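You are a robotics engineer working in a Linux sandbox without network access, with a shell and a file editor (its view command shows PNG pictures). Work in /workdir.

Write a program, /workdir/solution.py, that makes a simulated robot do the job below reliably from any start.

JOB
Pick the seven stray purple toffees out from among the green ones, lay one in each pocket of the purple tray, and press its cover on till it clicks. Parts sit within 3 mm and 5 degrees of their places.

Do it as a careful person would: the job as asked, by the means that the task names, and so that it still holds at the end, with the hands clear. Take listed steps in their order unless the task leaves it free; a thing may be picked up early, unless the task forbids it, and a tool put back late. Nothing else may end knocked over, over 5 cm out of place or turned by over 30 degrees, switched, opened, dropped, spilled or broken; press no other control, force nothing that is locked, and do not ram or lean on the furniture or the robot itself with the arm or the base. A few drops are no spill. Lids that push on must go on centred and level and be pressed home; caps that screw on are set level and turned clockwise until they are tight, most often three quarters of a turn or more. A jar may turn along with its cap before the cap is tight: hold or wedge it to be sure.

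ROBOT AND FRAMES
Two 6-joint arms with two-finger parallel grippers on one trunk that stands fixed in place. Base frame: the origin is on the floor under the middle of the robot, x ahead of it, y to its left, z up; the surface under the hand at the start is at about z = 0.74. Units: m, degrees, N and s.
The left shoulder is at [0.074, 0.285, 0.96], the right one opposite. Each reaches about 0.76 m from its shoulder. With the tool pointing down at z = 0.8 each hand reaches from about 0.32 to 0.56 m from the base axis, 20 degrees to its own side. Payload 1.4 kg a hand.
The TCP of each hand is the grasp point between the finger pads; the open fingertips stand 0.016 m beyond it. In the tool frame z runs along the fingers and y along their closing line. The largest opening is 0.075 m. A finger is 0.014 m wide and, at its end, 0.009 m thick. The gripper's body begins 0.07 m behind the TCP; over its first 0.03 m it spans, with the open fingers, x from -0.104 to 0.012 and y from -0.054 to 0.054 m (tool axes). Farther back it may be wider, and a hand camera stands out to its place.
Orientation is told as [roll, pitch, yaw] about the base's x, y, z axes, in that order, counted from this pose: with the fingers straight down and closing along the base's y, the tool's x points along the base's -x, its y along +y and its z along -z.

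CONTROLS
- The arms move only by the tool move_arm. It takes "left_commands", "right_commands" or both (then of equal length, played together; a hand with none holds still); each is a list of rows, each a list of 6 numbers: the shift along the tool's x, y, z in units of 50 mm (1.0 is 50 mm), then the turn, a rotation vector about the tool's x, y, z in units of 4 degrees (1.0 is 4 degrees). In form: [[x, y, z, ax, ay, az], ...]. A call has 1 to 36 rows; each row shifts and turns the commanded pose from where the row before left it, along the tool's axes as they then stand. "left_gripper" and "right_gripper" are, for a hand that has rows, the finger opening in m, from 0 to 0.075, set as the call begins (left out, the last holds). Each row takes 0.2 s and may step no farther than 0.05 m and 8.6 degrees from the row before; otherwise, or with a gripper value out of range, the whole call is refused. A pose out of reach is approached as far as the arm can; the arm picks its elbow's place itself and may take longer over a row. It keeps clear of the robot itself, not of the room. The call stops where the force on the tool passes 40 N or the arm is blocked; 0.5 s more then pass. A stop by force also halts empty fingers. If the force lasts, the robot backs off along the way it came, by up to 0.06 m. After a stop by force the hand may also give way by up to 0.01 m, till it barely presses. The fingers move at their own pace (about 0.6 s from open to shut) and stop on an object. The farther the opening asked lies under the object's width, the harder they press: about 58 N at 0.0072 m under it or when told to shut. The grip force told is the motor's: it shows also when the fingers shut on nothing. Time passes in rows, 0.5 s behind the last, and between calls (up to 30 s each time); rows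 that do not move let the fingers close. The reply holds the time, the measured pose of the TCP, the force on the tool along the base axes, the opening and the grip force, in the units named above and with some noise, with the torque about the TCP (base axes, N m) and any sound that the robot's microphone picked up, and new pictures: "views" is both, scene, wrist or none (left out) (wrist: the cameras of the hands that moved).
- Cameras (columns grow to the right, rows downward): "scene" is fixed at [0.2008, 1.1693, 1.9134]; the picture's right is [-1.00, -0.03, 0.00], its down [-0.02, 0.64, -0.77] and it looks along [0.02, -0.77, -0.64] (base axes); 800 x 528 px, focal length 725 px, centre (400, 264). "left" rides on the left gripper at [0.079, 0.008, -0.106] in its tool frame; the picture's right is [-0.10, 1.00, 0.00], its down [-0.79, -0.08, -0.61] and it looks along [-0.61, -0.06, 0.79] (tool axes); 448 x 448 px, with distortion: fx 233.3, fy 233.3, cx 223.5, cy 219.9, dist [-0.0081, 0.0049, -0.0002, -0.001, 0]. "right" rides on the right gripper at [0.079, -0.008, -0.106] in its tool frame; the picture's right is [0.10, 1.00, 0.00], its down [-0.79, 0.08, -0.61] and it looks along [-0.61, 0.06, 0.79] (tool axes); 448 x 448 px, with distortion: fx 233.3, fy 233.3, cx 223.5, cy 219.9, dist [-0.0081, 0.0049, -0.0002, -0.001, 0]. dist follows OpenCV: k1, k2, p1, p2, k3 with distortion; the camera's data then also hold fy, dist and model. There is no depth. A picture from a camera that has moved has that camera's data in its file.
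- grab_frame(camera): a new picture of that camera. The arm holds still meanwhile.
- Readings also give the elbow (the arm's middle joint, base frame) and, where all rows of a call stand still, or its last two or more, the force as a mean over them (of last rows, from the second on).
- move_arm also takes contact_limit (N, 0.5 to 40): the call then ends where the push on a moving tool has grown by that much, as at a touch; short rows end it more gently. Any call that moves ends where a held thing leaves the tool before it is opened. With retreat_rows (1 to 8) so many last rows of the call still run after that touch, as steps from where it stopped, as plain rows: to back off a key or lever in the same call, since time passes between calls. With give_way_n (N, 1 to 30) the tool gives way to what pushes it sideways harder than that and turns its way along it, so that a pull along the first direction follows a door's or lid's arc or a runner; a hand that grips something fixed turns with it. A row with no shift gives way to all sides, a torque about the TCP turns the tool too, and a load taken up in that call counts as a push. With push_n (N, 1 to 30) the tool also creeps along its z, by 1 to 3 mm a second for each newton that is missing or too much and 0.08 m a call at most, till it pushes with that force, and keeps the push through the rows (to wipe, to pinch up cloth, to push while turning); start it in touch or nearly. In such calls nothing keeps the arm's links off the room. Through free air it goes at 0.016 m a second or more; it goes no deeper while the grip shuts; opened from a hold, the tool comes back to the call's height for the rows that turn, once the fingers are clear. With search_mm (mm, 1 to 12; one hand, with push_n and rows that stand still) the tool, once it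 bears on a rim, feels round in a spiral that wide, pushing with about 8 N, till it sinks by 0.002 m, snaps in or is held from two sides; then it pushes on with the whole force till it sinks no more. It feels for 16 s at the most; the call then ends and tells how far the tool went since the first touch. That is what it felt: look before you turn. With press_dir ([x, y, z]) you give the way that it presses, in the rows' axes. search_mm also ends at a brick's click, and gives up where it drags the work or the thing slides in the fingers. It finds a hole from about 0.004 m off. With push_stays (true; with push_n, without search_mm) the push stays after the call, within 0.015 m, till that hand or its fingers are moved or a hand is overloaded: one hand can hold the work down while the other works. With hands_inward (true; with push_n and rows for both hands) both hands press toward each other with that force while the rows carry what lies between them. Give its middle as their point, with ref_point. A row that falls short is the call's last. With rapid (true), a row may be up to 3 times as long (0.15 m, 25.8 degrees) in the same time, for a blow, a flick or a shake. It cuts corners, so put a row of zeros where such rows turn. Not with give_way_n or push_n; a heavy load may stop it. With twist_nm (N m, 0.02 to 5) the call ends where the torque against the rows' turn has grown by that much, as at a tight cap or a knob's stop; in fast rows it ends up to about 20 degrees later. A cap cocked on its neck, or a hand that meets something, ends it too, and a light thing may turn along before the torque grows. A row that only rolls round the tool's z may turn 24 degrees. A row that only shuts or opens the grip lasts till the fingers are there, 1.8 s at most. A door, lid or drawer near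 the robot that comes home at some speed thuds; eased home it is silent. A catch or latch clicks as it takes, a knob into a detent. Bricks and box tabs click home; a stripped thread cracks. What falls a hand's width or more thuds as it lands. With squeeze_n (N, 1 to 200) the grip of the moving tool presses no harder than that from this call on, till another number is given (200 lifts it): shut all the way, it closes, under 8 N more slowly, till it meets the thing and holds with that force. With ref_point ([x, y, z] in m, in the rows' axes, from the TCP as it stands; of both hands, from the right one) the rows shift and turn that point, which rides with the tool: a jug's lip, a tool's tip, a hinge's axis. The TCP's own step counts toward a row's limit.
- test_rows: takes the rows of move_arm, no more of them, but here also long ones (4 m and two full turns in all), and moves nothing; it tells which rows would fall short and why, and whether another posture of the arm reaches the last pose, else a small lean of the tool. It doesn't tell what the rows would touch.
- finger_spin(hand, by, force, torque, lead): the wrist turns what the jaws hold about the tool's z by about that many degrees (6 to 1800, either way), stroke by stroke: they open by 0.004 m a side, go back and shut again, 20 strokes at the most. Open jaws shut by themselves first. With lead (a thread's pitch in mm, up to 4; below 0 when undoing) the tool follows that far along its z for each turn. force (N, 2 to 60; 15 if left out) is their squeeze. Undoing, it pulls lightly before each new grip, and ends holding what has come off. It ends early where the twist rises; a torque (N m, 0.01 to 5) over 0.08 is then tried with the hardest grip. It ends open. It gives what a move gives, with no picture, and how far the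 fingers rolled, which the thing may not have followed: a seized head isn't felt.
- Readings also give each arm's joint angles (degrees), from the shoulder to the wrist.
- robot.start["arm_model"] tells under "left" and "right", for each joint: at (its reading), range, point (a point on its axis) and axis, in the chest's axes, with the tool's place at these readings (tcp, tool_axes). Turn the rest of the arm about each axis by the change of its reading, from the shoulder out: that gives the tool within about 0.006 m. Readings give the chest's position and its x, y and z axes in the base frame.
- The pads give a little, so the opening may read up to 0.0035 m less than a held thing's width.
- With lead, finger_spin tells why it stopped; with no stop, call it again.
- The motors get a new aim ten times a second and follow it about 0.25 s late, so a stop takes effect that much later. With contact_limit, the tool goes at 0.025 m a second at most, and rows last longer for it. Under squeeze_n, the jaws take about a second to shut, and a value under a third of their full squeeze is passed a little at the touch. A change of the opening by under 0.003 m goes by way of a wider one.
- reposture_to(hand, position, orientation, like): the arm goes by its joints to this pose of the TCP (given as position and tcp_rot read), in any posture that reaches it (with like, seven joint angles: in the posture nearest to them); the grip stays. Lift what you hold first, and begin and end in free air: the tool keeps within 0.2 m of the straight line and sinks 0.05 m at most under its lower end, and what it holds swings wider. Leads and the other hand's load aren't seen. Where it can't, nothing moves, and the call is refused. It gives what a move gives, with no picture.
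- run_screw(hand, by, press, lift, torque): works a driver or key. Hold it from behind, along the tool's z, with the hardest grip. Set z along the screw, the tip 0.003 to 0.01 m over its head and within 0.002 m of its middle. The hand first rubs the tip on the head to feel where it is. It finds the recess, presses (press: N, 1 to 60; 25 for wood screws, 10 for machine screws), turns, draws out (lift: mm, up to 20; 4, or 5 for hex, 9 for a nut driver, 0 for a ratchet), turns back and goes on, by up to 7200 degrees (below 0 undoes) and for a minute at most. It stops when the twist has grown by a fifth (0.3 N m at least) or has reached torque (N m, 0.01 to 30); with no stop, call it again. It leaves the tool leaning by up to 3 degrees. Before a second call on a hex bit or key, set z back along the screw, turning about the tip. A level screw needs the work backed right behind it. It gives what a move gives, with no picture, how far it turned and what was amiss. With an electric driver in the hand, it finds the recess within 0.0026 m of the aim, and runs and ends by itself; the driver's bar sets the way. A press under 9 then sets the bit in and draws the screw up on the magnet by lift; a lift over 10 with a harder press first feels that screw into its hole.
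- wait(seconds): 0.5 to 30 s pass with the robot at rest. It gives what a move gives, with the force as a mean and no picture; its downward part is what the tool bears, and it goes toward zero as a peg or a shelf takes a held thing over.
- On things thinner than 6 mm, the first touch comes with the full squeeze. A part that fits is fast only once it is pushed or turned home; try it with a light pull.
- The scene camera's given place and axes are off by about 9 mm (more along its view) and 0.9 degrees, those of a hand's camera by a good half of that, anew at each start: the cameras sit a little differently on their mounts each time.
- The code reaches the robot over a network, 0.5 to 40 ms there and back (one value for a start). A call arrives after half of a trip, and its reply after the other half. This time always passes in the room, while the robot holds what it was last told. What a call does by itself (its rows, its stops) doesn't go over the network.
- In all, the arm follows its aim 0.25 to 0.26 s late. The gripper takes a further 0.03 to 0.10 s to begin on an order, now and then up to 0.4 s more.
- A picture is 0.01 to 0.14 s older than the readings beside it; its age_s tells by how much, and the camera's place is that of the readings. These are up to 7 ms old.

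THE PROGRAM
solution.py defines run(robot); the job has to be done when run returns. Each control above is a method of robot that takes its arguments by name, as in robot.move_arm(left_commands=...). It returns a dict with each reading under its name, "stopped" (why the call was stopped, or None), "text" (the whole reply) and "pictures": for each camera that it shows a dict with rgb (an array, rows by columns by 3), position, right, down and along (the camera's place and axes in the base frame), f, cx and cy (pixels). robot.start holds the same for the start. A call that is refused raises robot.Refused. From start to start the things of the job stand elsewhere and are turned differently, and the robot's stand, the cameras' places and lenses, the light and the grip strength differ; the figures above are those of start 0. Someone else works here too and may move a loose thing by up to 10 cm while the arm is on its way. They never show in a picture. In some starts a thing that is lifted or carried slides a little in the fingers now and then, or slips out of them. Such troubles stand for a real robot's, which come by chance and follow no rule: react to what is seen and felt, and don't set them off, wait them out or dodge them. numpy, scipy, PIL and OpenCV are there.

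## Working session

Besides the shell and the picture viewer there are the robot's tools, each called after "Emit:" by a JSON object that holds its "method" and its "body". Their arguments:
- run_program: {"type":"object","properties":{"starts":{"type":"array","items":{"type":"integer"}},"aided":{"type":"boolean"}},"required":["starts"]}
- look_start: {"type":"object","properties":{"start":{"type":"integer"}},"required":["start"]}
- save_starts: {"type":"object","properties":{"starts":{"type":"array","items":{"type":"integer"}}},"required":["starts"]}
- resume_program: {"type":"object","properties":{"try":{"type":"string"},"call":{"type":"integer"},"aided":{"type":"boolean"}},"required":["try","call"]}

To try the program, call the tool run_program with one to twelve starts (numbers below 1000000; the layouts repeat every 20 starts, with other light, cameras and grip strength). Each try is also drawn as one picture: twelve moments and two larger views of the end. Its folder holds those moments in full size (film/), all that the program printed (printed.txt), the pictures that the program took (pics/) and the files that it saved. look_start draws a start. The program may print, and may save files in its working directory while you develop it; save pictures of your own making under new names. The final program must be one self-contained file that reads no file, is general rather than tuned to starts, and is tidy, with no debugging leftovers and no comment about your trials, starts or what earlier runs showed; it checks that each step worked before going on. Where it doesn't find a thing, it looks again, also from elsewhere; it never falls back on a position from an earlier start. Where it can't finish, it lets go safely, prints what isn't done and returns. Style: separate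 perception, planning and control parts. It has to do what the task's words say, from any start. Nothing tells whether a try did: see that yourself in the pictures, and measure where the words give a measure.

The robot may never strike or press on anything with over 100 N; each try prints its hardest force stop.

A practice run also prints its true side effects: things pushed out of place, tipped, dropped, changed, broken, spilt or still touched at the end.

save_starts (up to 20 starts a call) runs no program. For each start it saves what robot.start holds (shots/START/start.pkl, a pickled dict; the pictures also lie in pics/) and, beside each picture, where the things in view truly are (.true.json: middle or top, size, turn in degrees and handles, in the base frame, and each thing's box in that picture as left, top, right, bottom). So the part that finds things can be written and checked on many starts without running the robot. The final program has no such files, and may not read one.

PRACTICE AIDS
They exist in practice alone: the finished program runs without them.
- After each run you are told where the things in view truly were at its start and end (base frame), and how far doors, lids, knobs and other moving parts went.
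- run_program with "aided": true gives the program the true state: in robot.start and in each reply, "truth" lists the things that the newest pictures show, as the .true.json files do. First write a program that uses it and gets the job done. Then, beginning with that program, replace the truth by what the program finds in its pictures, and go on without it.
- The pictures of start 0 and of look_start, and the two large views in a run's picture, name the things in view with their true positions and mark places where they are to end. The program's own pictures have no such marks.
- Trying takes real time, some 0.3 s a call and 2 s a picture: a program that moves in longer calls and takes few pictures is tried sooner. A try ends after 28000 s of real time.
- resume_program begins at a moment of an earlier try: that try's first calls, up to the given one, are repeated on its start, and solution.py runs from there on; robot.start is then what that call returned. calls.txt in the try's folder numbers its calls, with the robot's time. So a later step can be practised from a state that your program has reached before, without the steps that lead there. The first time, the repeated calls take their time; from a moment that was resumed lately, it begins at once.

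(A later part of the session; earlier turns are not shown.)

```bash
cd /workdir; sed -n 1,450p dev/p1.py
```

```text
"""Sort the purple toffees into the tasting tray and press its cover on.

The joint readings are degrees off and the hand cameras sit loosely, so every
fine step is steered by pictures: outlines of the parts are fitted to the hand
camera's image, and the camera is tied to the tool by finding the fingertips.
The right hand fills and closes the tray; the left hand brings within its reach
the toffees that lie too far away.

Lengths are in metres and angles in radians. Poses are 4 x 4 matrices.
"""
from collections import namedtuple
from contextlib import suppress
from dataclasses import dataclass
from functools import cached_property, partial
from itertools import product

import cv2
import numpy as np
from scipy.ndimage import map_coordinates
from scipy.spatial.transform import Rotation

MM = 1e-3
DEG = np.pi / 180

# The parts. A toffee's frame is at its middle, those of the others lie under theirs.
TABLE_Z = 0.74
TOFFEE_HALF = np.array([15.5, 30, 8]) * MM
BIN_HALF, BIN_WALL = np.array([160, 135]) * MM, 4 * MM
LYING_Z = TABLE_Z + BIN_WALL + TOFFEE_HALF[2]
BIN_RIM_PROFILE = np.array([(-135, -27), (35, 50)]) * MM    # height over y: the front is lower
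TRAY_HALF = np.array([101, 85]) * MM
DECK_HALF = np.array([94.2, 78.3]) * MM
FLANGE_H, POCKET_FLOOR_H, DECK_H = 4.7 * MM, 6.2 * MM, 14 * MM
POCKET_HALF = np.array([17.7, 32.3]) * MM
LINER_INSET = 1.15 * MM
POCKETS = np.array([(44.2 * (i - 1.5), -36.1) for i in range(4)]
                   + [(44.2 * (i - 1), 36.1) for i in range(3)]) * MM
COVER_HALF = np.array([98, 82, 14.4]) * MM
HANDLE_HALF, HANDLE_ROUNDING = np.array([7.7, 25.7, 10.8]) * MM, 3 * MM
HANDLE_H = 2 * COVER_HALF[2] + HANDLE_HALF[2]
COVER_HOME_H = 6 * MM

# The robot. The plate that carries the arms overhangs the table's near edge.
FINGERS_DOWN = np.diag([-1.0, 1.0, -1.0])
FULL_OPENING = 75 * MM
FINGER_REACH, FINGER_HALF_WIDTH = 14 * MM, 7 * MM
# A finger's cross sections, in mm: from x, to x, thickness, z.
FINGER_STEPS = ((-7, 7, 9, 14), (-34, 7, 14, 4), (-49, 7, 22, -13), (-49, 7, 22, -34))
SEEN_TIP = np.array([7.5, 1.7, 12.7]) * MM
PLATE_X, PLATE_Z = 0.165, 0.865
STAND_Z = 0.875     # the top of the display that stands to the left of the bin
FREE_X, FREE_Y = 0.66, -0.44    # the walls ahead and on the right stand beyond these lines


# ------------------------------------------------------------------ geometry

def rotation(vector):
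    return Rotation.from_rotvec(vector).as_matrix()


def rotvec(matrix):
    return Rotation.from_matrix(matrix).as_rotvec()


def pose(rot=np.eye(3), pos=(0, 0, 0)):
    frame = np.eye(4)
    frame[:3, :3], frame[:3, 3] = rot, pos
    return frame


def flat_pose(x, y, z, yaw):
    return pose(rotation([0, 0, yaw]), (x, y, z))


def inverse(frame):
    return pose(frame[:3, :3].T, -frame[:3, :3].T @ frame[:3, 3])


def transform(frame, points):
    return np.asarray(points) @ frame[:3, :3].T + frame[:3, 3]


def mm_deg(*six):
    """A shift in millimetres and a turn in degrees as one vector."""
    return np.array(six) * np.repeat([MM, DEG], 3)


def small_move(six):
    return pose(rotation(six[3:]), six[:3])


def shifted(frame, x=0.0, y=0.0, z=0.0):
    return pose(frame[:3, :3], frame[:3, 3] + (x, y, z))


def gap(frame, goal):
    """Shift and turn, along the base axes, that take frame to goal."""
    return np.r_[goal[:3, 3] - frame[:3, 3], rotvec(goal[:3, :3] @ frame[:3, :3].T)]


def moved(frame, six):
    return pose(rotation(six[3:]) @ frame[:3, :3], frame[:3, 3] + six[:3])


def apart(frame, other):
    """The level distance between two poses."""
    return np.linalg.norm(frame[:2, 3] - other[:2, 3])


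def yaw_of(frame):
    return np.arctan2(frame[1, 0], frame[0, 0])


def flattened(frame):
    return flat_pose(*frame[:3, 3], np.arctan2(-frame[0, 1], frame[1, 1]))


def both_ways(frame):
    """A symmetric part's pose and the same turned by half a turn."""
    return [frame, frame @ flat_pose(0, 0, 0, np.pi)]


def wrap(angle, period=2 * np.pi):
    return (angle + period / 2) % period - period / 2


def coincide(frame, other, shift, turn):
    """Whether two poses of a symmetric part differ by less than this level shift and this turn."""
    return apart(frame, other) < shift and abs(wrap(yaw_of(frame) - yaw_of(other), np.pi)) < turn


def orthonormal(matrix):
    u, _, vt = np.linalg.svd(matrix)
    return u @ vt


def tool_pose(pos, yaw, lean=0.0):
    """Fingers down; a positive lean points them away from the hand's camera."""
    return pose(rotation([0, 0, yaw]) @ rotation([0, -lean, 0]) @ FINGERS_DOWN, pos)


def with_z(points, z=0.0):
    return np.concatenate([points, np.broadcast_to(z, points.shape[:-1])[..., None]], axis=-1)


def underside(half):
    """The lower corners of a box."""
    return np.array(list(product((-1, 1), (-1, 1), (-1,)))) * half


SIDES = np.array([(1.0, 0), (-1, 0), (0, 1), (0, -1)])


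def rectangle_points(half, step, inset):
    """Points along the sides of a rectangle, with their outward normals."""
    points, normals = [], []
    for normal in SIDES:
        along = np.array([-normal[1], normal[0]])
        reach = np.abs(along) @ half - inset
        spots = np.linspace(-reach, reach, int(2 * reach / step) + 1)[:, None]
        points.append(normal * half + spots * along)
        normals.append(normal + 0 * spots)
    return np.vstack(points), np.vstack(normals)


def box_silhouette(half, height, eye, step, rounding=0.0):
    """Points on the edges that bound a box as seen from eye, with their normals and directions."""
    centre = np.array([0, 0, height])
    points, normals, directions = [], [], []
    for axis, along in enumerate(np.eye(3)):
        spots = np.arange(step / 2 + rounding - half[axis], half[axis] - rounding - step / 4, step)[:, None]
        for one, other in product((-1, 1), repeat=2):
            faces = np.array([one * np.roll(along, 1), other * np.roll(along, 2)])
            if np.ptp(np.sign(faces @ (eye - centre) - np.abs(faces) @ half)) > 0:
                core = centre + faces.sum(0) * (half - rounding)
                out = np.cross(along, eye - core)
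                out *= np.sign(out @ faces.sum(0)) / np.linalg.norm(out)
                points.append(core + rounding * out + spots * along)
                normals.append(out + 0 * spots)
                directions.append(along + 0 * spots)
    return np.vstack(points), np.vstack(normals), np.vstack(directions)


def beyond(frame, half, points):
    """How far the points lie outside a rectangle; negative inside it."""
    return (np.abs(transform(inverse(frame), points)[..., :2]) - half).max(-1)


SEATS = [flat_pose(x, y, POCKET_FLOOR_H + TOFFEE_HALF[2], 0) for x, y in POCKETS]    # toffees in the tray's frame


def robust_fit(residuals, spreads, scale, start=None, rounds=3):
    """Gauss-Newton with a Cauchy loss and a zero-mean prior of the given spreads."""
    information = np.diag(np.asarray(spreads) ** -2.0)
    x = np.zeros(len(spreads)) if start is None else start
    for _ in range(rounds):
        r = residuals(x)
        jac = np.array([residuals(x + step) - r for step in 1e-6 * np.eye(len(x))]).T / 1e-6
        weight = 1 / (1 + (r / scale) ** 2) / max(scale, 0.6) ** 2
        hessian = jac.T @ (jac * weight[:, None]) + information
        x = x - np.linalg.solve(hessian, jac.T @ (weight * r) + information @ x)
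    return x


# ---------------------------------------------------------------- perception

WIDE, NARROW = (9, 6, 4, 2.5), (4, 3, 2.5)    # search radii for edges, in pixels

Fit = namedtuple("Fit", "pose hits")


def sample(image, pixels):
    return map_coordinates(image, [pixels[..., 1], pixels[..., 0]], order=1, cval=np.nan)


class View:
    """A white-balanced picture, scaled so that the table has a brightness of about 1."""

    def __init__(self, picture):
        self.focal = np.array([picture["f"], picture.get("fy", picture["f"])])
        self.centre = np.array([picture["cx"], picture["cy"]])
        self.dist = np.array(picture.get("dist", np.zeros(5)), float)
        axes = np.array([picture["right"], picture["down"], picture["along"]]).T
        self.pose = pose(orthonormal(axes), picture["position"])
        rgb = np.asarray(picture["rgb"], np.float32)
        pixels = rgb[::3, ::3].reshape(-1, 3)
        grey = pixels[np.ptp(pixels, axis=1) <= max(0.25, np.percentile(
            np.ptp(pixels, axis=1) / (pixels.mean(1) + 1), 20)) * (pixels.mean(1) + 1)]
        light = grey[grey.mean(1) >= 0.6 * np.percentile(grey.mean(1), 90)]
        self.rgb = rgb / np.maximum(np.median(light, axis=0), 1)
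        self.red, self.green, self.blue = self.rgb.transpose(2, 0, 1)
        self.soft = cv2.GaussianBlur(self.rgb, (0, 0), 0.8)
        self.purple = (self.soft[..., 2] - self.soft[..., 1]) / (self.soft.mean(2) + 0.1)

    @cached_property
    def wall(self):
        """From 0 to 1: how much bluer than their surroundings the pixels are, as the bin's clear walls make them."""
        tint = self.soft[..., 1:].min(2) - self.soft[..., 0]
        plain = ((tint > -0.1) & (self.soft[..., 1] > 0.45)).astype(np.float32)
        around = cv2.GaussianBlur(tint * plain, (0, 0), 30) / (cv2.GaussianBlur(plain, (0, 0), 30) + 1e-3)
        bluer = tint - around * np.minimum(self.soft[..., 1] / 0.7, 1)
        return np.clip((bluer - 0.004) / 0.035, 0, 1) * (self.soft[..., 1] > 0.3)

    def project(self, points):
        depth = np.maximum(points[..., 2], 1e-3)
        x, y = points[..., 0] / depth, points[..., 1] / depth
        k1, k2, p1, p2, k3 = self.dist
        r2 = np.minimum(x * x + y * y, 4)
        gain = 1 + r2 * (k1 + r2 * (k2 + r2 * k3))
        bent = np.stack([x * gain + 2 * p1 * x * y + p2 * (r2 + 2 * x * x),
                         y * gain + p1 * (r2 + 2 * y * y) + 2 * p2 * x * y], -1)
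        return bent * self.focal + self.centre

    def edges(self, image, frame, points, normals, radius, along=None):
        """The strongest rise in brightness near each model point, along its normal."""
        along = np.cross([0, 0, 1.0], normals) if along is None else along
        at = self.project(transform(frame, points))
        tangent = self.project(transform(frame, points + MM * along)) - at
        tangent /= np.linalg.norm(tangent, axis=1)[:, None] + 1e-9
        normal = np.c_[-tangent[:, 1], tangent[:, 0]]
        outward = self.project(transform(frame, points + MM * normals)) - at
        normal *= np.sign((normal * outward).sum(1))[:, None]
        steps = np.arange(-radius - 1, radius + 1.01, 0.25)
        line = at[:, None] + steps[None, :, None] * normal[:, None]
        profile = sum(sample(image, line + k * tangent[:, None]) for k in (-0.7, 0, 0.7)) / 3
        rise, steps = np.nan_to_num(profile[:, 8:] - profile[:, :-8]), steps[4:-4]
        peak = rise.max(1)
        near_peak = np.abs(steps - steps[rise.argmax(1)][:, None]) < 2
        weight = np.clip(rise - peak[:, None] / 2, 0, None) * near_peak
        offset = (weight * steps).sum(1) / (weight.sum(1) + 1e-9)
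        peak = peak * np.isfinite(profile).all(1) * (np.abs(offset) < radius - 0.5)
        return at + offset[:, None] * normal, normal, peak


class Matches:
    """Model points paired with the picture's edges."""

    def __init__(self, *parts):
        points, pixels, normals, self.good = map(np.concatenate, zip(*parts))
        self.points, self.pixels, self.normals = points[self.good], pixels[self.good], normals[self.good]

    def errors(self, view, frame):
        return ((view.project(transform(frame, self.points)) - self.pixels) * self.normals).sum(1)

    def hits(self, view, frame, within=1.2):
        """For every model point, whether an edge was found right at it."""
        hit = self.good.copy()
        hit[self.good] = np.abs(self.errors(view, frame)) < within
        return hit


TRAY_BORDER, TRAY_BORDER_OUT = rectangle_points(TRAY_HALF, 5 * MM, 12 * MM)
POCKET_RIM, POCKET_RIM_OUT = rectangle_points(POCKET_HALF, 5 * MM, 5 * MM)
TRAY_RIMS, TRAY_RIMS_OUT = (POCKETS[:, None] + POCKET_RIM).reshape(-1, 2), np.tile(POCKET_RIM_OUT, (len(POCKETS), 1))
DECK = np.array([spot for spot in with_z(np.array(list(product(range(-90, 91, 5), range(-75, 76, 5)))) * MM, DECK_H)
                 if (np.abs(spot[:2] - POCKETS) - POCKET_HALF).max(1).min() > 2.5 * MM])


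def tray_outline(eye):
    """Where the tray ends as seen from eye: at its foot, at its flange or at its deck."""
    away = TRAY_BORDER_OUT
    flange, deck, eye_at = np.abs(away) @ TRAY_HALF, np.abs(away) @ DECK_HALF, away @ eye[:2]
    side_shows = eye_at > flange
    deck_hides = ~side_shows & ((deck - eye_at) / (eye[2] - DECK_H) > (flange - eye_at) / (eye[2] - FLANGE_H))
    return with_z(TRAY_BORDER + away * np.where(deck_hides, deck - flange, 0)[:, None],
                  np.where(side_shows, 0, np.where(deck_hides, DECK_H, FLANGE_H)))


def plastic_edges(view, frame, points, out, radius):
    """Where the tray's plastic ends against something light."""
    pixels, normals, rise = view.edges(view.green, frame, points, with_z(out), radius)
    inside, outside = pixels - 2.5 * normals, pixels + 2.5 * normals
    good = ((rise > 0.1) & (sample(view.purple, inside) > 0.2) & (sample(view.purple, outside) < 0.15)
            & (sample(view.green, outside) > 0.4))
    return points, pixels, normals, good


def match_tray(view, frame, radius):
    """The tray's border, then the white liners of its pockets, whose edges the rims may hide."""
    eye = inverse(frame)[:3, 3]
    rim, out = TRAY_RIMS, TRAY_RIMS_OUT
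    slope = ((eye[:2] - rim) * out).sum(1) / (eye[2] - DECK_H)
    liner_shows = slope * (DECK_H - POCKET_FLOOR_H) < LINER_INSET
    rim = with_z(rim - out * (LINER_INSET * liner_shows)[:, None], np.where(liner_shows, POCKET_FLOOR_H, DECK_H))
    return Matches(plastic_edges(view, frame, tray_outline(eye), TRAY_BORDER_OUT, radius),
                   plastic_edges(view, frame, rim, -out, radius))


def match_full_tray(view, frame, radius):
    """The tray's border, then the rims of its filled pockets, which also show through the cover."""
    rim = with_z(TRAY_RIMS, DECK_H)
    pixels, normals, rise = view.edges(view.blue - view.green, frame, rim, with_z(TRAY_RIMS_OUT), radius)
    deck, pocket = sample(view.purple, pixels + 2 * normals), sample(view.purple, pixels - 2 * normals)
    return Matches(plastic_edges(view, frame, tray_outline(inverse(frame)[:3, 3]), TRAY_BORDER_OUT, radius),
                   (rim, pixels, normals, (rise > 0.05) & (deck > 0.2) & (pocket < 0.6 * deck)))


def whole_tray_shows(view, fit):
    """Whether the tray's border pins it down both ways."""
    sides = [fit.hits[:len(TRAY_BORDER)][TRAY_BORDER_OUT @ out > 0.5].mean() for out in SIDES]
    return min(max(sides[:2]), max(sides[2:])) > 0.25 and fit.hits.sum() >= 50


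def part_of_tray_shows(view, fit):
    """Whether some of the tray's edges pin it down both ways, and its deck is where they put it."""
    deck = view.project(transform(fit.pose, DECK))
    purple = sample(view.purple, deck)
    white = (sample(view.green, deck) > 0.6) & (purple < 0.08)
    each_way = fit.hits @ np.abs(np.vstack([TRAY_BORDER_OUT, TRAY_RIMS_OUT]))
    return each_way.sum() >= 30 and each_way.min() >= 6 and white.sum() < 0.2 * (purple > 0.2).sum()


BIN_BORDER, BIN_BORDER_OUT = rectangle_points(BIN_HALF, 8 * MM, 15 * MM)
OFF_THE_WALL = with_z(np.vstack([BIN_BORDER_OUT, -BIN_BORDER_OUT]))


def bin_outlines(eye):
    """Where the tint of the bin's clear walls ends on the outside, then on the inside: at the rim or at the foot."""
    from_inside = eye[..., :2] @ BIN_BORDER_OUT.T < np.abs(BIN_BORDER_OUT) @ BIN_HALF
    rim = np.interp(BIN_BORDER[:, 1], *BIN_RIM_PROFILE)
    heights = np.concatenate([np.where(from_inside, rim, 0), np.where(from_inside, BIN_WALL, rim)], axis=-1)
    return with_z(np.vstack([BIN_BORDER, BIN_BORDER - BIN_WALL * BIN_BORDER_OUT])) + heights[..., None] * (0, 0, 1)


def match_bin(view, frame, radius):
    points = bin_outlines(inverse(frame)[:3, 3])
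    pixels, normals, rise = view.edges(-view.wall, frame, points, OFF_THE_WALL, radius)
    inside, outside = sample(view.wall, pixels - 2.5 * normals), sample(view.wall, pixels + 2.5 * normals)
    return Matches((points, pixels, normals, (rise > 0.15) & (inside - outside > 0.25) & (outside < 0.4)))


def toffee_outline():
    """Points on the two crimps: halfway up each tooth, and along the crimps' sides."""
    ends = [(x, s * 28.25, 0, 0, s, 0) for s in (-1, 1) for x in np.arange(-13.95, 14, 3.1)]
    sides = [(s * 15.4, e * y, 0, s, 0, 0) for e in (-1, 1) for s in (-1, 1) for y in (21, 23, 25, 27)]
    table = np.array(ends + sides, float)
    return table[:, :3] * MM, table[:, 3:]


TOFFEE_EDGE, TOFFEE_EDGE_OUT = toffee_outline()


def match_toffee(view, frame, radius):
    pixels, normals, rise = view.edges(view.blue, frame, TOFFEE_EDGE, TOFFEE_EDGE_OUT, radius)
    inside, outside = pixels - 2.5 * normals, pixels + 2.5 * normals
    dark, light = sample(view.soft[..., 2], inside), sample(view.soft[..., 2], outside)
    crimp = sample(view.purple, inside) > np.where(sample(view.soft[..., 1], inside) < 0.15, -0.02, 0.1)
    good = (rise > 0.07) & (dark < 0.5) & (light > 1.4 * dark) & crimp
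    return Matches((TOFFEE_EDGE, pixels, normals, good))


def handle_edges(view, frame, radius):
    points, out, along = box_silhouette(HANDLE_HALF, HANDLE_H, inverse(frame)[:3, 3], 2 * MM, HANDLE_ROUNDING)
    pixels, normals, rise = view.edges(view.green, frame, points, out, radius, along)
    inside, outside = sample(view.purple, pixels - 2.5 * normals), sample(view.purple, pixels + 2.5 * normals)
    return points, pixels, normals, (rise > 0.06) & (inside > 0.25) & (outside < 0.7 * inside)


def shell_edges(view, frame, image, least, radius):
    points, out, along = box_silhouette(COVER_HALF, COVER_HALF[2], inverse(frame)[:3, 3], 5 * MM)
    pixels, normals, rise = view.edges(image, frame, points, out, radius, along)
    inside = pixels - 2.5 * normals
    good = (rise > least) & (sample(view.green, inside) > 0.45) & (sample(view.purple, inside) < 0.15)
    return points, pixels, normals, good


def match_handle(view, frame, radius):
    return Matches(handle_edges(view, frame, radius))


def match_cover(view, frame, radius):
    """The handle, then the shell by its shade, which shows against any background."""
    return Matches(handle_edges(view, frame, radius), shell_edges(view, frame, view.red, 0.03, radius))


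def match_cover_tint(view, frame, radius):
    """The handle, then the shell by its tint, which is fainter than its shade but takes in its bright rim."""
    warmth = view.soft[..., 0] - view.soft[..., 1]
    return Matches(handle_edges(view, frame, radius), shell_edges(view, frame, warmth, 0.015, radius))


def find_fingertips(view, mount, opening):
    """The camera's pose on the tool from where the fingertips show, or None if they are unclear."""
    tips = np.array([SEEN_TIP * (1, side, 1) + (0, side * opening / 2, 0) for side in (-1, 1)])
    zoom, reach, found = 8, 42, []
    for column, row in view.project(transform(inverse(mount), tips)).astype(int):
        patch = cv2.resize(view.green[row - reach:row + 55, column - reach:column + reach], None,
                           fx=zoom, fy=zoom, interpolation=cv2.INTER_CUBIC)
        dark, light = np.percentile(patch, 6), np.median(patch[:20 * zoom])
        count, labels = cv2.connectedComponents((patch < (dark + light) / 2).astype(np.uint8))
        rows, columns = np.nonzero(labels == np.bincount(labels[-1], minlength=count + 1)[1:].argmax() + 1)
        if light < 1.8 * dark or len(rows) == 0 or rows.min() == 0:
            return None
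        point = columns[rows < rows.min() + 1.5 * zoom]
        if np.ptp(point) > 9 * zoom or abs(point.mean() / zoom - reach) > reach - 4:
            return None
        found.append(np.array([column, row]) - reach - 0.5 + np.array([point.mean() + 0.5, rows.min()]) / zoom)

    def errors(x):
        return (view.project(transform(inverse(moved(mount, x)), tips)) - found).ravel() * 4

    x = robust_fit(errors, mm_deg(30, 30, 30, 1.5, 1.5, 1.5), 2.0, rounds=25)
    plausible = np.abs(errors(x)).max() < 2 and np.abs(x[:3]).max() < 35 * MM and np.abs(x[3:]).max() < 2.5 * DEG
    return moved(mount, x) if plausible else None


class Eye:
    """A hand's camera, and what it tells about the hand's true tilt and height.

    The reading's error is kept as two tilts, in and across the arm's own vertical
```

```bash
cd /workdir; sed -n 450,880p dev/p1.py
```

```text
    The reading's error is kept as two tilts, in and across the arm's own vertical
    plane, and a height. It is learnt from things that are known to lie flat.
    """

    def __init__(self, mount):
        self.mount, self.calibrated = mount, False
        self.error = np.zeros(3)
        self.view = self.reading = self.bearing = self.levelled_at = None

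    def take(self, picture, reading, bearing):
        self.view, self.reading, self.bearing = View(picture), reading, bearing

    def offset(self, bearing, change=0.0):
        tilt_out, tilt_round, height = self.error + change
        return np.r_[0, 0, height, rotation([0, 0, bearing]) @ (tilt_out, tilt_round, 0)]

    def camera(self, change=0.0):
        return moved(self.reading, self.offset(self.bearing, change)) @ self.mount

    def look_up(self, image, points):
        return sample(image, self.view.project(transform(inverse(self.camera()), points)))

    def seen_at_height(self, frame, z):
        """The flat pose at height z that lies on the same line of sight."""
        camera = self.camera()[:3, 3]
        ray = frame[:3, 3] - camera
        return flat_pose(*(camera + ray * (z - camera[2]) / ray[2]), yaw_of(frame))

    def from_above(self, image, centre, reach, z, cell):
        """A square map of the image laid on the plane at height z, with each cell's place."""
        span = np.arange(-round(reach / cell), round(reach / cell) + 1) * cell
        places = np.dstack(np.meshgrid(centre[0] + span, centre[1] + span))
        return self.look_up(image, with_z(places, z)).astype(np.float32), places

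    def doubt(self):
        """Grows from 0 to 1 with the way that the hand has come since its error was learnt."""
        if self.levelled_at is None:
            return 3.0
        way = gap(self.levelled_at, self.reading)
        return min(1.0, np.linalg.norm(way[:3]) / 0.06 + np.linalg.norm(way[3:]) / (20 * DEG))

    def level(self, things, believable, doubt):
        """Fit things (match, pose) that lie flat, and the hand's error with them; None if it isn't believable."""
        tilt, slack = (0.15 + doubt) * DEG, (2 + 8 * min(doubt, 1)) * MM
        spreads = np.r_[tilt, tilt, slack / 2, np.tile([slack, slack, slack / 0.15], len(things))]

        def placed(x):
            return [moved(frame, np.r_[dx, dy, 0, 0, 0, turn])
                    for (_, frame), (dx, dy, turn) in zip(things, x[3:].reshape(-1, 3))]

        def seen(x):
            to_camera = inverse(self.camera(x[:3]))
            return [to_camera @ frame for frame in placed(x)]

        def errors(x):
            return np.concatenate([m.errors(self.view, frame) for m, frame in zip(matches, seen(x))])

        x = np.zeros(len(spreads))
        for radius in WIDE if doubt > 0.4 else NARROW:
            matches = [match(self.view, frame, radius) for (match, _), frame in zip(things, seen(x))]
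            x = robust_fit(errors, spreads, radius / 5, x)
        fit = Fit(seen(x)[0], matches[0].hits(self.view, seen(x)[0]))
        dbg('level', things[0][0].__name__, len(things), placed(x)[0][:3, 3] / MM, yaw_of(placed(x)[0]) / DEG, fit.hits.sum(), len(fit.hits), (self.error + x[:3]) / [DEG, DEG, MM], believable(self.view, fit))
        if not believable(self.view, fit):
            return None
        self.error, self.levelled_at = self.error + x[:3], self.reading
        return placed(x)[0]

    def fit(self, match, frame, spreads, radii):
        """Fit one thing in all six ways; spreads are along and about its own axes."""
        start = inverse(self.camera()) @ frame
        x = np.zeros(6)
        for radius in radii:
            matches = match(self.view, start @ small_move(x), radius)
            x = robust_fit(lambda x: matches.errors(self.view, start @ small_move(x)), spreads, radius / 5, x)
        return Fit(frame @ small_move(x), matches.hits(self.view, start @ small_move(x)))

    def hits(self, match, frame, within):
        seen = inverse(self.camera()) @ frame
        return match(self.view, seen, within + 2).hits(self.view, seen, within)


def template_search(top, places, template, reach, yaws):
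    """Best score and yaw at every cell for a template given as a function of its own x and y."""
    cell = places[0, 1, 0] - places[0, 0, 0]
    span = np.arange(-round(reach / cell), round(reach / cell) + 1) * cell
    x, y = np.meshgrid(span, span)
    scores = []
    for yaw in yaws:
        kernel = template(x * np.cos(yaw) + y * np.sin(yaw), y * np.cos(yaw) - x * np.sin(yaw))
        kernel = (kernel / kernel[kernel > 0].sum()).astype(np.float32)
        scores.append(cv2.filter2D(np.nan_to_num(top), -1, kernel, borderType=cv2.BORDER_CONSTANT))
    return np.max(scores, axis=0), np.asarray(yaws)[np.argmax(scores, axis=0)]


def peaks(score, yaw, places, z, least, room):
    """Poses at the best scores, no two within room (half sizes) of each other."""
    found = []
    while score.max() > least and len(found) < 12:
        best = np.unravel_index(score.argmax(), score.shape)
        found.append(flat_pose(*places[best], z, yaw[best]))
        local = transform(inverse(found[-1]), with_z(places, z))
        score = np.where((np.abs(local[..., :2]) < room).all(2), 0, score)
    return found


def tray_template(x, y):
    plastic = (np.abs(x) < TRAY_HALF[0]) & (np.abs(y) < TRAY_HALF[1])
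    weight = np.where(plastic, 1.0, -1.0 * ((np.abs(x) < TRAY_HALF[0] + 0.02) & (np.abs(y) < TRAY_HALF[1] + 0.02)))
    for px, py in POCKETS:
        weight[(np.abs(x - px) < POCKET_HALF[0]) & (np.abs(y - py) < POCKET_HALF[1])] = -0.7
    return weight


def toffee_template(x, y):
    x, y = np.abs(x) / MM, np.abs(y) / MM
    return np.select([(x < 15) & (y < 18), (x < 15) & (y < 29), (x < 21) & (y < 35)], [0.15, 1.0, -0.6], 0.0)


def handle_template(x, y):
    x, y = np.abs(x) / MM, np.abs(y) / MM
    return np.select([(x < 8) & (y < 25), (x < 18) & (y < 40), (x < 30) & (y < 52)], [1.0, 0.0, -0.3], 0.0)


def plastic_colour(view):
    return np.clip(view.purple / 0.3, 0, 1) * np.clip((view.soft[..., 2] - 0.35) / 0.25, 0, 1)


def handle_colour(view):
    """The handle's full purple; the tray's is paled where it shows through the cover."""
    return np.clip(view.purple / 0.55, 0, 1) ** 2 * plastic_colour(view)


def crimp_colour(view):
    return np.clip((view.purple - 0.08) / 0.17, 0, 1) * np.clip((0.6 - view.soft[..., 2]) / 0.25, 0, 1)


def find_tray(eye, match, centre, reach):
    top, places = eye.from_above(plastic_colour(eye.view), centre, reach + 0.14, TABLE_Z + 0.012, 3 * MM)
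    score, yaw = template_search(top, places, tray_template, 0.16, np.arange(0, 360, 4) * DEG)
    for guess in peaks(score, yaw, places, TABLE_Z, 0.25, TRAY_HALF)[:1]:
        return follow_tray(eye, match, guess)
    return None


def follow_tray(eye, match, tray, close=False):
    """The tray's pose near where it was, or None. Close up, only a part of it has to show."""
    if close and eye.doubt() > 0.4:
        span = np.arange(-15, 16, 3) * MM
        guesses = [shifted(tray, x, y) for x, y in product(span, span)]
        tray = max(guesses, key=lambda guess: eye.hits(match, guess, 3).sum())
    if close:
        return eye.level([(match, tray)], part_of_tray_shows, eye.doubt())
    return eye.level([(match, tray)], whole_tray_shows, max(eye.doubt(), 1))


def search_bin(eye, guess, reach, turn, step, expected):
    """The pose on a grid round the guess at which the bin's outlines best divide tinted from clear."""
    span = np.linspace(-reach, reach, 2 * round(reach / step) + 1)
    shifts = np.array(list(product(span, span, (0,)))) @ guess[:3, :3].T
    outlines = bin_outlines(transform(inverse(guess), eye.camera()[:3, 3] - shifts))
    pairs = (outlines + np.array([-0.6, 0.6])[:, None, None, None] * step * OFF_THE_WALL)[:, :, ::2]
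    surprise = np.minimum(np.linalg.norm(guess[:3, 3] + shifts - expected[:3, 3], axis=1) / (15 * MM), 4)
    found = []
    for yaw in np.linspace(-turn, turn, 2 * round(turn * 0.2 / step) + 1):
        turned = guess @ flat_pose(0, 0, 0, yaw)
        inside, outside = eye.look_up(eye.view.wall, transform(turned, pairs) + shifts[:, None])
        score = np.nansum(inside - outside, axis=1) - surprise
        found.append((score.max(), shifted(turned, *shifts[score.argmax()])))
    dbg('bin score', max(f[0] for f in found))
    return max(found, key=lambda scored: scored[0])[1]


def some_wall_shows(view, fit):
    return fit.hits.sum() >= 18


def three_walls_show(view, fit):
    hits = fit.hits.reshape(2, -1).sum(0)
    return hits.sum() >= 36 and sum(hits[BIN_BORDER_OUT @ out > 0.5].sum() >= 6 for out in SIDES) >= 3


def find_bin(eye, expected, reach, turn, believable=some_wall_shows):
    """The bin's pose near the expected one, or None. The eye is levelled on it and on the toffees that lie in it."""
    guess = expected
    for step, test in ((10 * MM, lambda view, fit: fit.hits.any()), (4 * MM, believable)):
        guess = search_bin(eye, guess, reach, turn, step, expected)
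        things = [(match_bin, guess)]
        for toffee, hits in (fit_toffee(eye, likely) for likely in likely_toffees(eye, guess[:3, 3], 0.19)):
            on_floor = toffee[2, 3] < LYING_Z + 2.5 * step and beyond(guess, BIN_HALF, toffee[:3, 3]) < 0
            if hits.mean() > 0.55 and on_floor:
                things.append((match_toffee, eye.seen_at_height(toffee, LYING_Z)))
        guess, reach, turn = eye.level(things, test, max(eye.doubt(), 1)), 56 * MM, 2.4 * DEG
        if guess is None:
            break
    return guess


def fit_toffee(eye, guess):
    return eye.fit(match_toffee, flattened(guess), mm_deg(10, 10, 6, 0.7, 0.7, 8), WIDE)


def likely_toffees(eye, centre, reach, z=LYING_Z):
    """Rough poses of what looks like a purple toffee within reach of centre."""
    top, places = eye.from_above(crimp_colour(eye.view), centre, reach + 0.04, z, 2 * MM)
    score, yaw = template_search(top, places, toffee_template, 0.042, np.arange(0, 180, 6) * DEG)
    score[np.linalg.norm(places - centre[:2], axis=2) > reach] = 0
    return peaks(score, yaw, places, z, 0.45, (0.027, 0.05))


def recognise_toffee(eye, wrapper, guess):
    """A toffee's pose near the guess by its crimps or, where they are partly hidden, by its print; or None."""
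    fit = fit_toffee(eye, guess)
    by_print = None if fit.hits.mean() > 0.7 else wrapper.find(eye, flattened(guess))
    dbg('toffee', fit.pose[:3, 3] / MM, yaw_of(fit.pose) / DEG, fit.hits.mean(), None if by_print is None else np.r_[by_print[:3, 3] / MM, yaw_of(by_print) / DEG])
    return fit.pose if by_print is None and fit.hits.mean() > 0.55 else by_print


def find_toffees(eye, wrapper, centre, reach, z=LYING_Z):
    found = [recognise_toffee(eye, wrapper, guess) for guess in likely_toffees(eye, centre, reach, z)]
    return [toffee for toffee in found if toffee is not None]


def follow_toffee(eye, wrapper, toffee):
    """The toffee's pose near where it was, or None."""
    for guess in [toffee] + likely_toffees(eye, toffee[:3, 3], 15 * MM, toffee[2, 3]):
        found = recognise_toffee(eye, wrapper, guess)
        if found is not None:
            return max(both_ways(found), key=lambda way: way[:3, 0] @ toffee[:3, 0])
    return None


def toffee_top():
    x, y = np.meshgrid(np.arange(-11, 12.0), np.arange(-17, 18.0))
    return np.dstack([x, y, 8 * np.sqrt((1 - (x / 18) ** 2) * (1 - (y / 23) ** 2))]) * MM


TOFFEE_TOP = toffee_top()


def wrapper_print(eye, toffee):
    """The print on a toffee's top, freed of the lighting, as a unit vector."""
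    pixels = eye.view.project(transform(inverse(eye.camera()) @ toffee, TOFFEE_TOP)).astype(np.float32)
    shade = np.log(cv2.remap(eye.view.soft, pixels, None, cv2.INTER_LINEAR) + 0.03)
    hue = shade - shade.mean(2, keepdims=True)
    parts = hue - hue.mean((0, 1)), shade - cv2.GaussianBlur(shade, (0, 0), 3)
    return np.concatenate([part.ravel() / (np.linalg.norm(part) + 1e-6) for part in parts]) / np.sqrt(2)


def climb(score, starts, steps):
    """The best of the starts, improved by ever smaller steps."""
    best = np.array(max(starts, key=score), float)
    for share in (1, 1, 0.5, 0.5, 0.25):
        best = max(best + share * np.array(steps) * list(product((0, -1, 1), repeat=len(best))), key=score)
    return best


class Wrapper:
    """The print that all the toffees bear, as the mean of clear views of it."""

    def __init__(self):
        self.sum = np.zeros(2 * TOFFEE_TOP.size)

    def learn(self, eye, toffee):
        if eye.hits(match_toffee, toffee, 1.2).mean() > 0.8:
            self.sum += max((wrapper_print(eye, way) for way in both_ways(toffee)), key=self.sum.dot)

    def find(self, eye, guess):
        """The pose, near the guess and at its height, of a toffee that shows the print; or None."""
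        def lying(x, y, turn):
            return guess @ flat_pose(x * MM, y * MM, 0, turn * DEG)

        def likeness(offset):
            prints = [wrapper_print(eye, way) for way in both_ways(lying(*offset))]
            return max(seen @ self.sum for seen in prints) / np.linalg.norm(self.sum)

        if not self.sum.any():
            return None
        best = climb(likeness, product(np.arange(-6, 7, 1.5), np.arange(-12, 13, 1.5), (0,)), (1, 1, 3))
        dbg('print', best, likeness(best))
        return lying(*best) if likeness(best) > 0.62 else None


def measure_held_toffee(eye, toffee):
    """The pose of a toffee that has just been lifted, and that may not have lain flat."""
    starts = [toffee @ pose(rotation([swivel * DEG, 0, 0])) for swivel in (0, -12, 12)]
    fit = max((eye.fit(match_toffee, start, mm_deg(0.5, 4, 4, 10, 2, 1), WIDE) for start in starts),
              key=lambda fit: fit.hits.sum())
    dbg('measured', eye.hits(match_toffee, toffee, 1.2).mean(), fit.hits.mean(), gap(np.eye(4), inverse(toffee) @ fit.pose) / ([MM] * 3 + [DEG] * 3))
    return fit.pose if fit.hits.mean() > max(0.65, eye.hits(match_toffee, toffee, 1.2).mean() + 0.2) else toffee


def follow_held_toffee(eye, toffee, first_print):
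    """The pose of a toffee in the fingers, which may have slid or swivelled in them; None if it is lost."""
    def slid(along, up, swivel):
        return toffee @ small_move(mm_deg(0, along, up, swivel, 0, 0))

    def likeness(slide):
        return wrapper_print(eye, slid(*slide)) @ first_print

    as_before = likeness((0, 0, 0))
    dbg('held', as_before, likeness((-1, 0, 0)), likeness((1, 0, 0)))
    if as_before > max(0.7, likeness((-1, 0, 0)), likeness((1, 0, 0))):
        return toffee
    best = climb(likeness, product(np.arange(-21, 22, 1.5), (0, -6, -12), range(-45, 46, 15)), (1, 1.5, 5))
    dbg('slipped', best, likeness(best))
    if likeness(best) < max(0.6, as_before + 0.03):
        return toffee if as_before > 0.6 else None
    fit = eye.fit(match_toffee, slid(*best), mm_deg(0.3, 2, 2, 5, 0.3, 0.3), NARROW)
    both_ends = min(fit.hits[TOFFEE_EDGE_OUT[:, 1] == end].mean() for end in (-1, 1)) >= 0.6
    dbg('refit', gap(np.eye(4), inverse(toffee) @ fit.pose) / ([MM] * 3 + [DEG] * 3), fit.hits.mean(), both_ends)
    return fit.pose if both_ends else slid(*best)


def follow_seated_toffee(eye, wrapper, toffee):
    """The pose of a toffee that lies in a pocket, near where it was, by its print or else by its crimps; or None."""
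    by_print = wrapper.find(eye, toffee)
    if by_print is not None:
        return by_print
    fit = eye.fit(match_toffee, toffee, mm_deg(2, 4, 0.1, 0.1, 0.1, 3), WIDE)
    return flattened(fit.pose) if fit.hits.mean() > 0.55 else None


def is_bare(eye, pocket):
    floor = transform(pocket, np.array(list(product((-9, 0, 9), range(-22, 23, 4), (-8,)))) * MM)
    return np.mean((eye.look_up(eye.view.green, floor) > 0.45) & (eye.look_up(eye.view.purple, floor) < 0.1)) > 0.95


def fit_cover(eye, guess, match=match_cover):
    return eye.fit(match, guess, mm_deg(8, 8, 5, 2, 2, 5), WIDE)


def likely_covers(eye, centre, reach):
    """Rough poses of the cover by what looks like its handle within reach of centre."""
    top, places = eye.from_above(handle_colour(eye.view), centre, reach + 0.06, centre[2] + HANDLE_H, 2 * MM)
    score, yaw = template_search(top, places, handle_template, 0.06, np.arange(0, 180, 6) * DEG)
    score[np.abs(places - centre[:2]).max(2) > reach + 0.02] = 0
    return peaks(score, yaw, places, centre[2], 0.35, (0.03, 0.04))[:4]


def recognise_cover(eye, guesses):
    """The cover's pose on the line of sight to one of the guesses, if both its handle and its shell show; or None."""
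    best, most = None, 0.37
    for lower, guess in product(np.array([0, 7, -7]) * MM, guesses):
        ray = transform(guess, (0, 0, HANDLE_H)) - eye.camera()[:3, 3]
        start = shifted(guess, *ray * lower / max(-ray[2], 0.06))
        start = eye.fit(match_handle, start, mm_deg(10, 10, 2, 0.3, 0.3, 6), WIDE).pose
        fit = fit_cover(eye, start)
        if fit.hits.mean() > most + 0.03 and eye.hits(match_handle, fit.pose, 1.5).mean() > 0.35:
            best, most = fit.pose, fit.hits.mean()
        if most > 0.72:
            break
    dbg('cover', np.zeros(3) if best is None else best[:3, 3] / MM, np.zeros(2) if best is None else rotvec(best[:3, :3] @ flattened(best)[:3, :3].T)[:2] / DEG, 0 if best is None else yaw_of(best) / DEG, most)
    return best


def find_cover(eye, centre, reach):
    return recognise_cover(eye, likely_covers(eye, np.r_[centre[:2], TABLE_Z], reach))


def follow_cover(eye, cover):
    """The cover's pose near where it was, or None."""
    nearby = [pose(cover[:3, :3], likely[:3, 3]) for likely in likely_covers(eye, cover[:3, 3], 15 * MM)]
    return recognise_cover(eye, [cover] + nearby[:1])


def cover_sits_on(eye, tray):
    """Whether the cover's shell shows round the tray, and its handle over the tray's middle."""
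    home = shifted(tray, z=COVER_HOME_H)
    handle_shows = any(coincide(handle, home, 12 * MM, 9 * DEG) for handle in likely_covers(eye, home[:3, 3], 0))
    return handle_shows and fit_cover(eye, home, match_cover_tint).hits.mean() > 0.42


def follow_held_cover(eye, cover):
    """The pose of the cover in the fingers, which may have slid or swivelled in them; None if it is lost."""
    def refit(along, down, swivel):
        handle = pose(pos=(0, 0, HANDLE_H))
        start = cover @ handle @ small_move(mm_deg(0, along, -down, swivel, 0, 0)) @ inverse(handle)
        return fit_cover(eye, start, match_cover_tint)

    as_before = Fit(cover, eye.hits(match_cover_tint, cover, 1.2))
    slips = product((0, -9, 9), (0, 6), (0, -8, 8)) if as_before.hits.mean() < 0.6 else [(0, 0, 0)]
    fits = [(0, as_before)] + [(0.1 if any(slip) else 0.04, refit(*slip)) for slip in slips]
    _, best = max(fits, key=lambda pair: pair[1].hits.mean() - pair[0])
    dbg('cover held', as_before.hits.mean(), gap(np.eye(4), inverse(cover) @ best.pose) / ([MM] * 3 + [DEG] * 3), best.hits.mean())
    return best.pose if best.hits.mean() > 0.25 else None


class Surroundings:
    """What is in the fingers' way round a place: toffees, whatever can't be seen, the bin's walls and the tray."""

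    CELL, TOFFEE_TOP_Z = 1 * MM, LYING_Z + TOFFEE_HALF[2] + 1 * MM

    def __init__(self, eye, bin_pose, tray, centre, reach, toffee=None):
        blue, places = eye.from_above(eye.view.soft[..., 2], centre, reach, LYING_Z, self.CELL)
        taken = ~(blue > 0.6 * np.nanpercentile(blue, 70))
        if toffee is not None:
            camera = eye.camera()[:3, 3]
            share = (toffee[2, 3] - camera[2]) / (LYING_Z - camera[2])
            at_its_height = camera + (with_z(places, LYING_Z) - camera) * share
            taken &= beyond(toffee, TOFFEE_HALF[:2], at_its_height) > 2.5 * MM
        taken = cv2.morphologyEx(taken.astype(np.uint8), cv2.MORPH_OPEN, np.ones((3, 3), np.uint8))
        taken = cv2.morphologyEx(taken, cv2.MORPH_CLOSE, np.ones((5, 5), np.uint8))
        self.distance = self.CELL * (cv2.distanceTransform(1 - taken, cv2.DIST_L2, 3)
                                     - cv2.distanceTransform(taken, cv2.DIST_L2, 3))
        self.corner, self.bin, self.tray, self.toffee = places[0, 0], bin_pose, tray, toffee
        self.in_bin = beyond(bin_pose, BIN_HALF, centre) < 0
        dbg_map(self, blue, taken)

    def from_toffees(self, points):
        level = np.nan_to_num(sample(self.distance, (points[..., :2] - self.corner) / self.CELL), nan=-0.02)
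        up = (points[..., 2] - self.TOFFEE_TOP_Z) / TOFFEE_HALF[2] + 1
        rounding = TOFFEE_HALF[0] * (1 - np.sqrt(1 - np.clip(up, 0, 1) ** 2))
        return np.maximum(level + rounding, points[..., 2] - self.TOFFEE_TOP_Z).min(-1)

    def from_walls(self, points):
        outside = beyond(self.bin, BIN_HALF, points)
        rim = TABLE_Z + np.interp(transform(inverse(self.bin), points)[..., 1], *BIN_RIM_PROFILE)
        wall = np.maximum(-outside - BIN_WALL if self.in_bin else outside, points[..., 2] - rim)
        tray = np.maximum(beyond(self.tray, TRAY_HALF, points), points[..., 2] - TABLE_Z - DECK_H)
        return np.minimum(wall, tray).min(-1)

    def clears_stand(self, points):
        left_of_bin = transform(inverse(self.bin), points)[:, 0] < -BIN_HALF[0] - 25 * MM
        return not np.any(left_of_bin & (points[:, 2] < STAND_Z))

    def room(self, points):
        """The least distance from the points to anything; negative inside it."""
        return np.minimum(self.from_toffees(points), self.from_walls(points))
```

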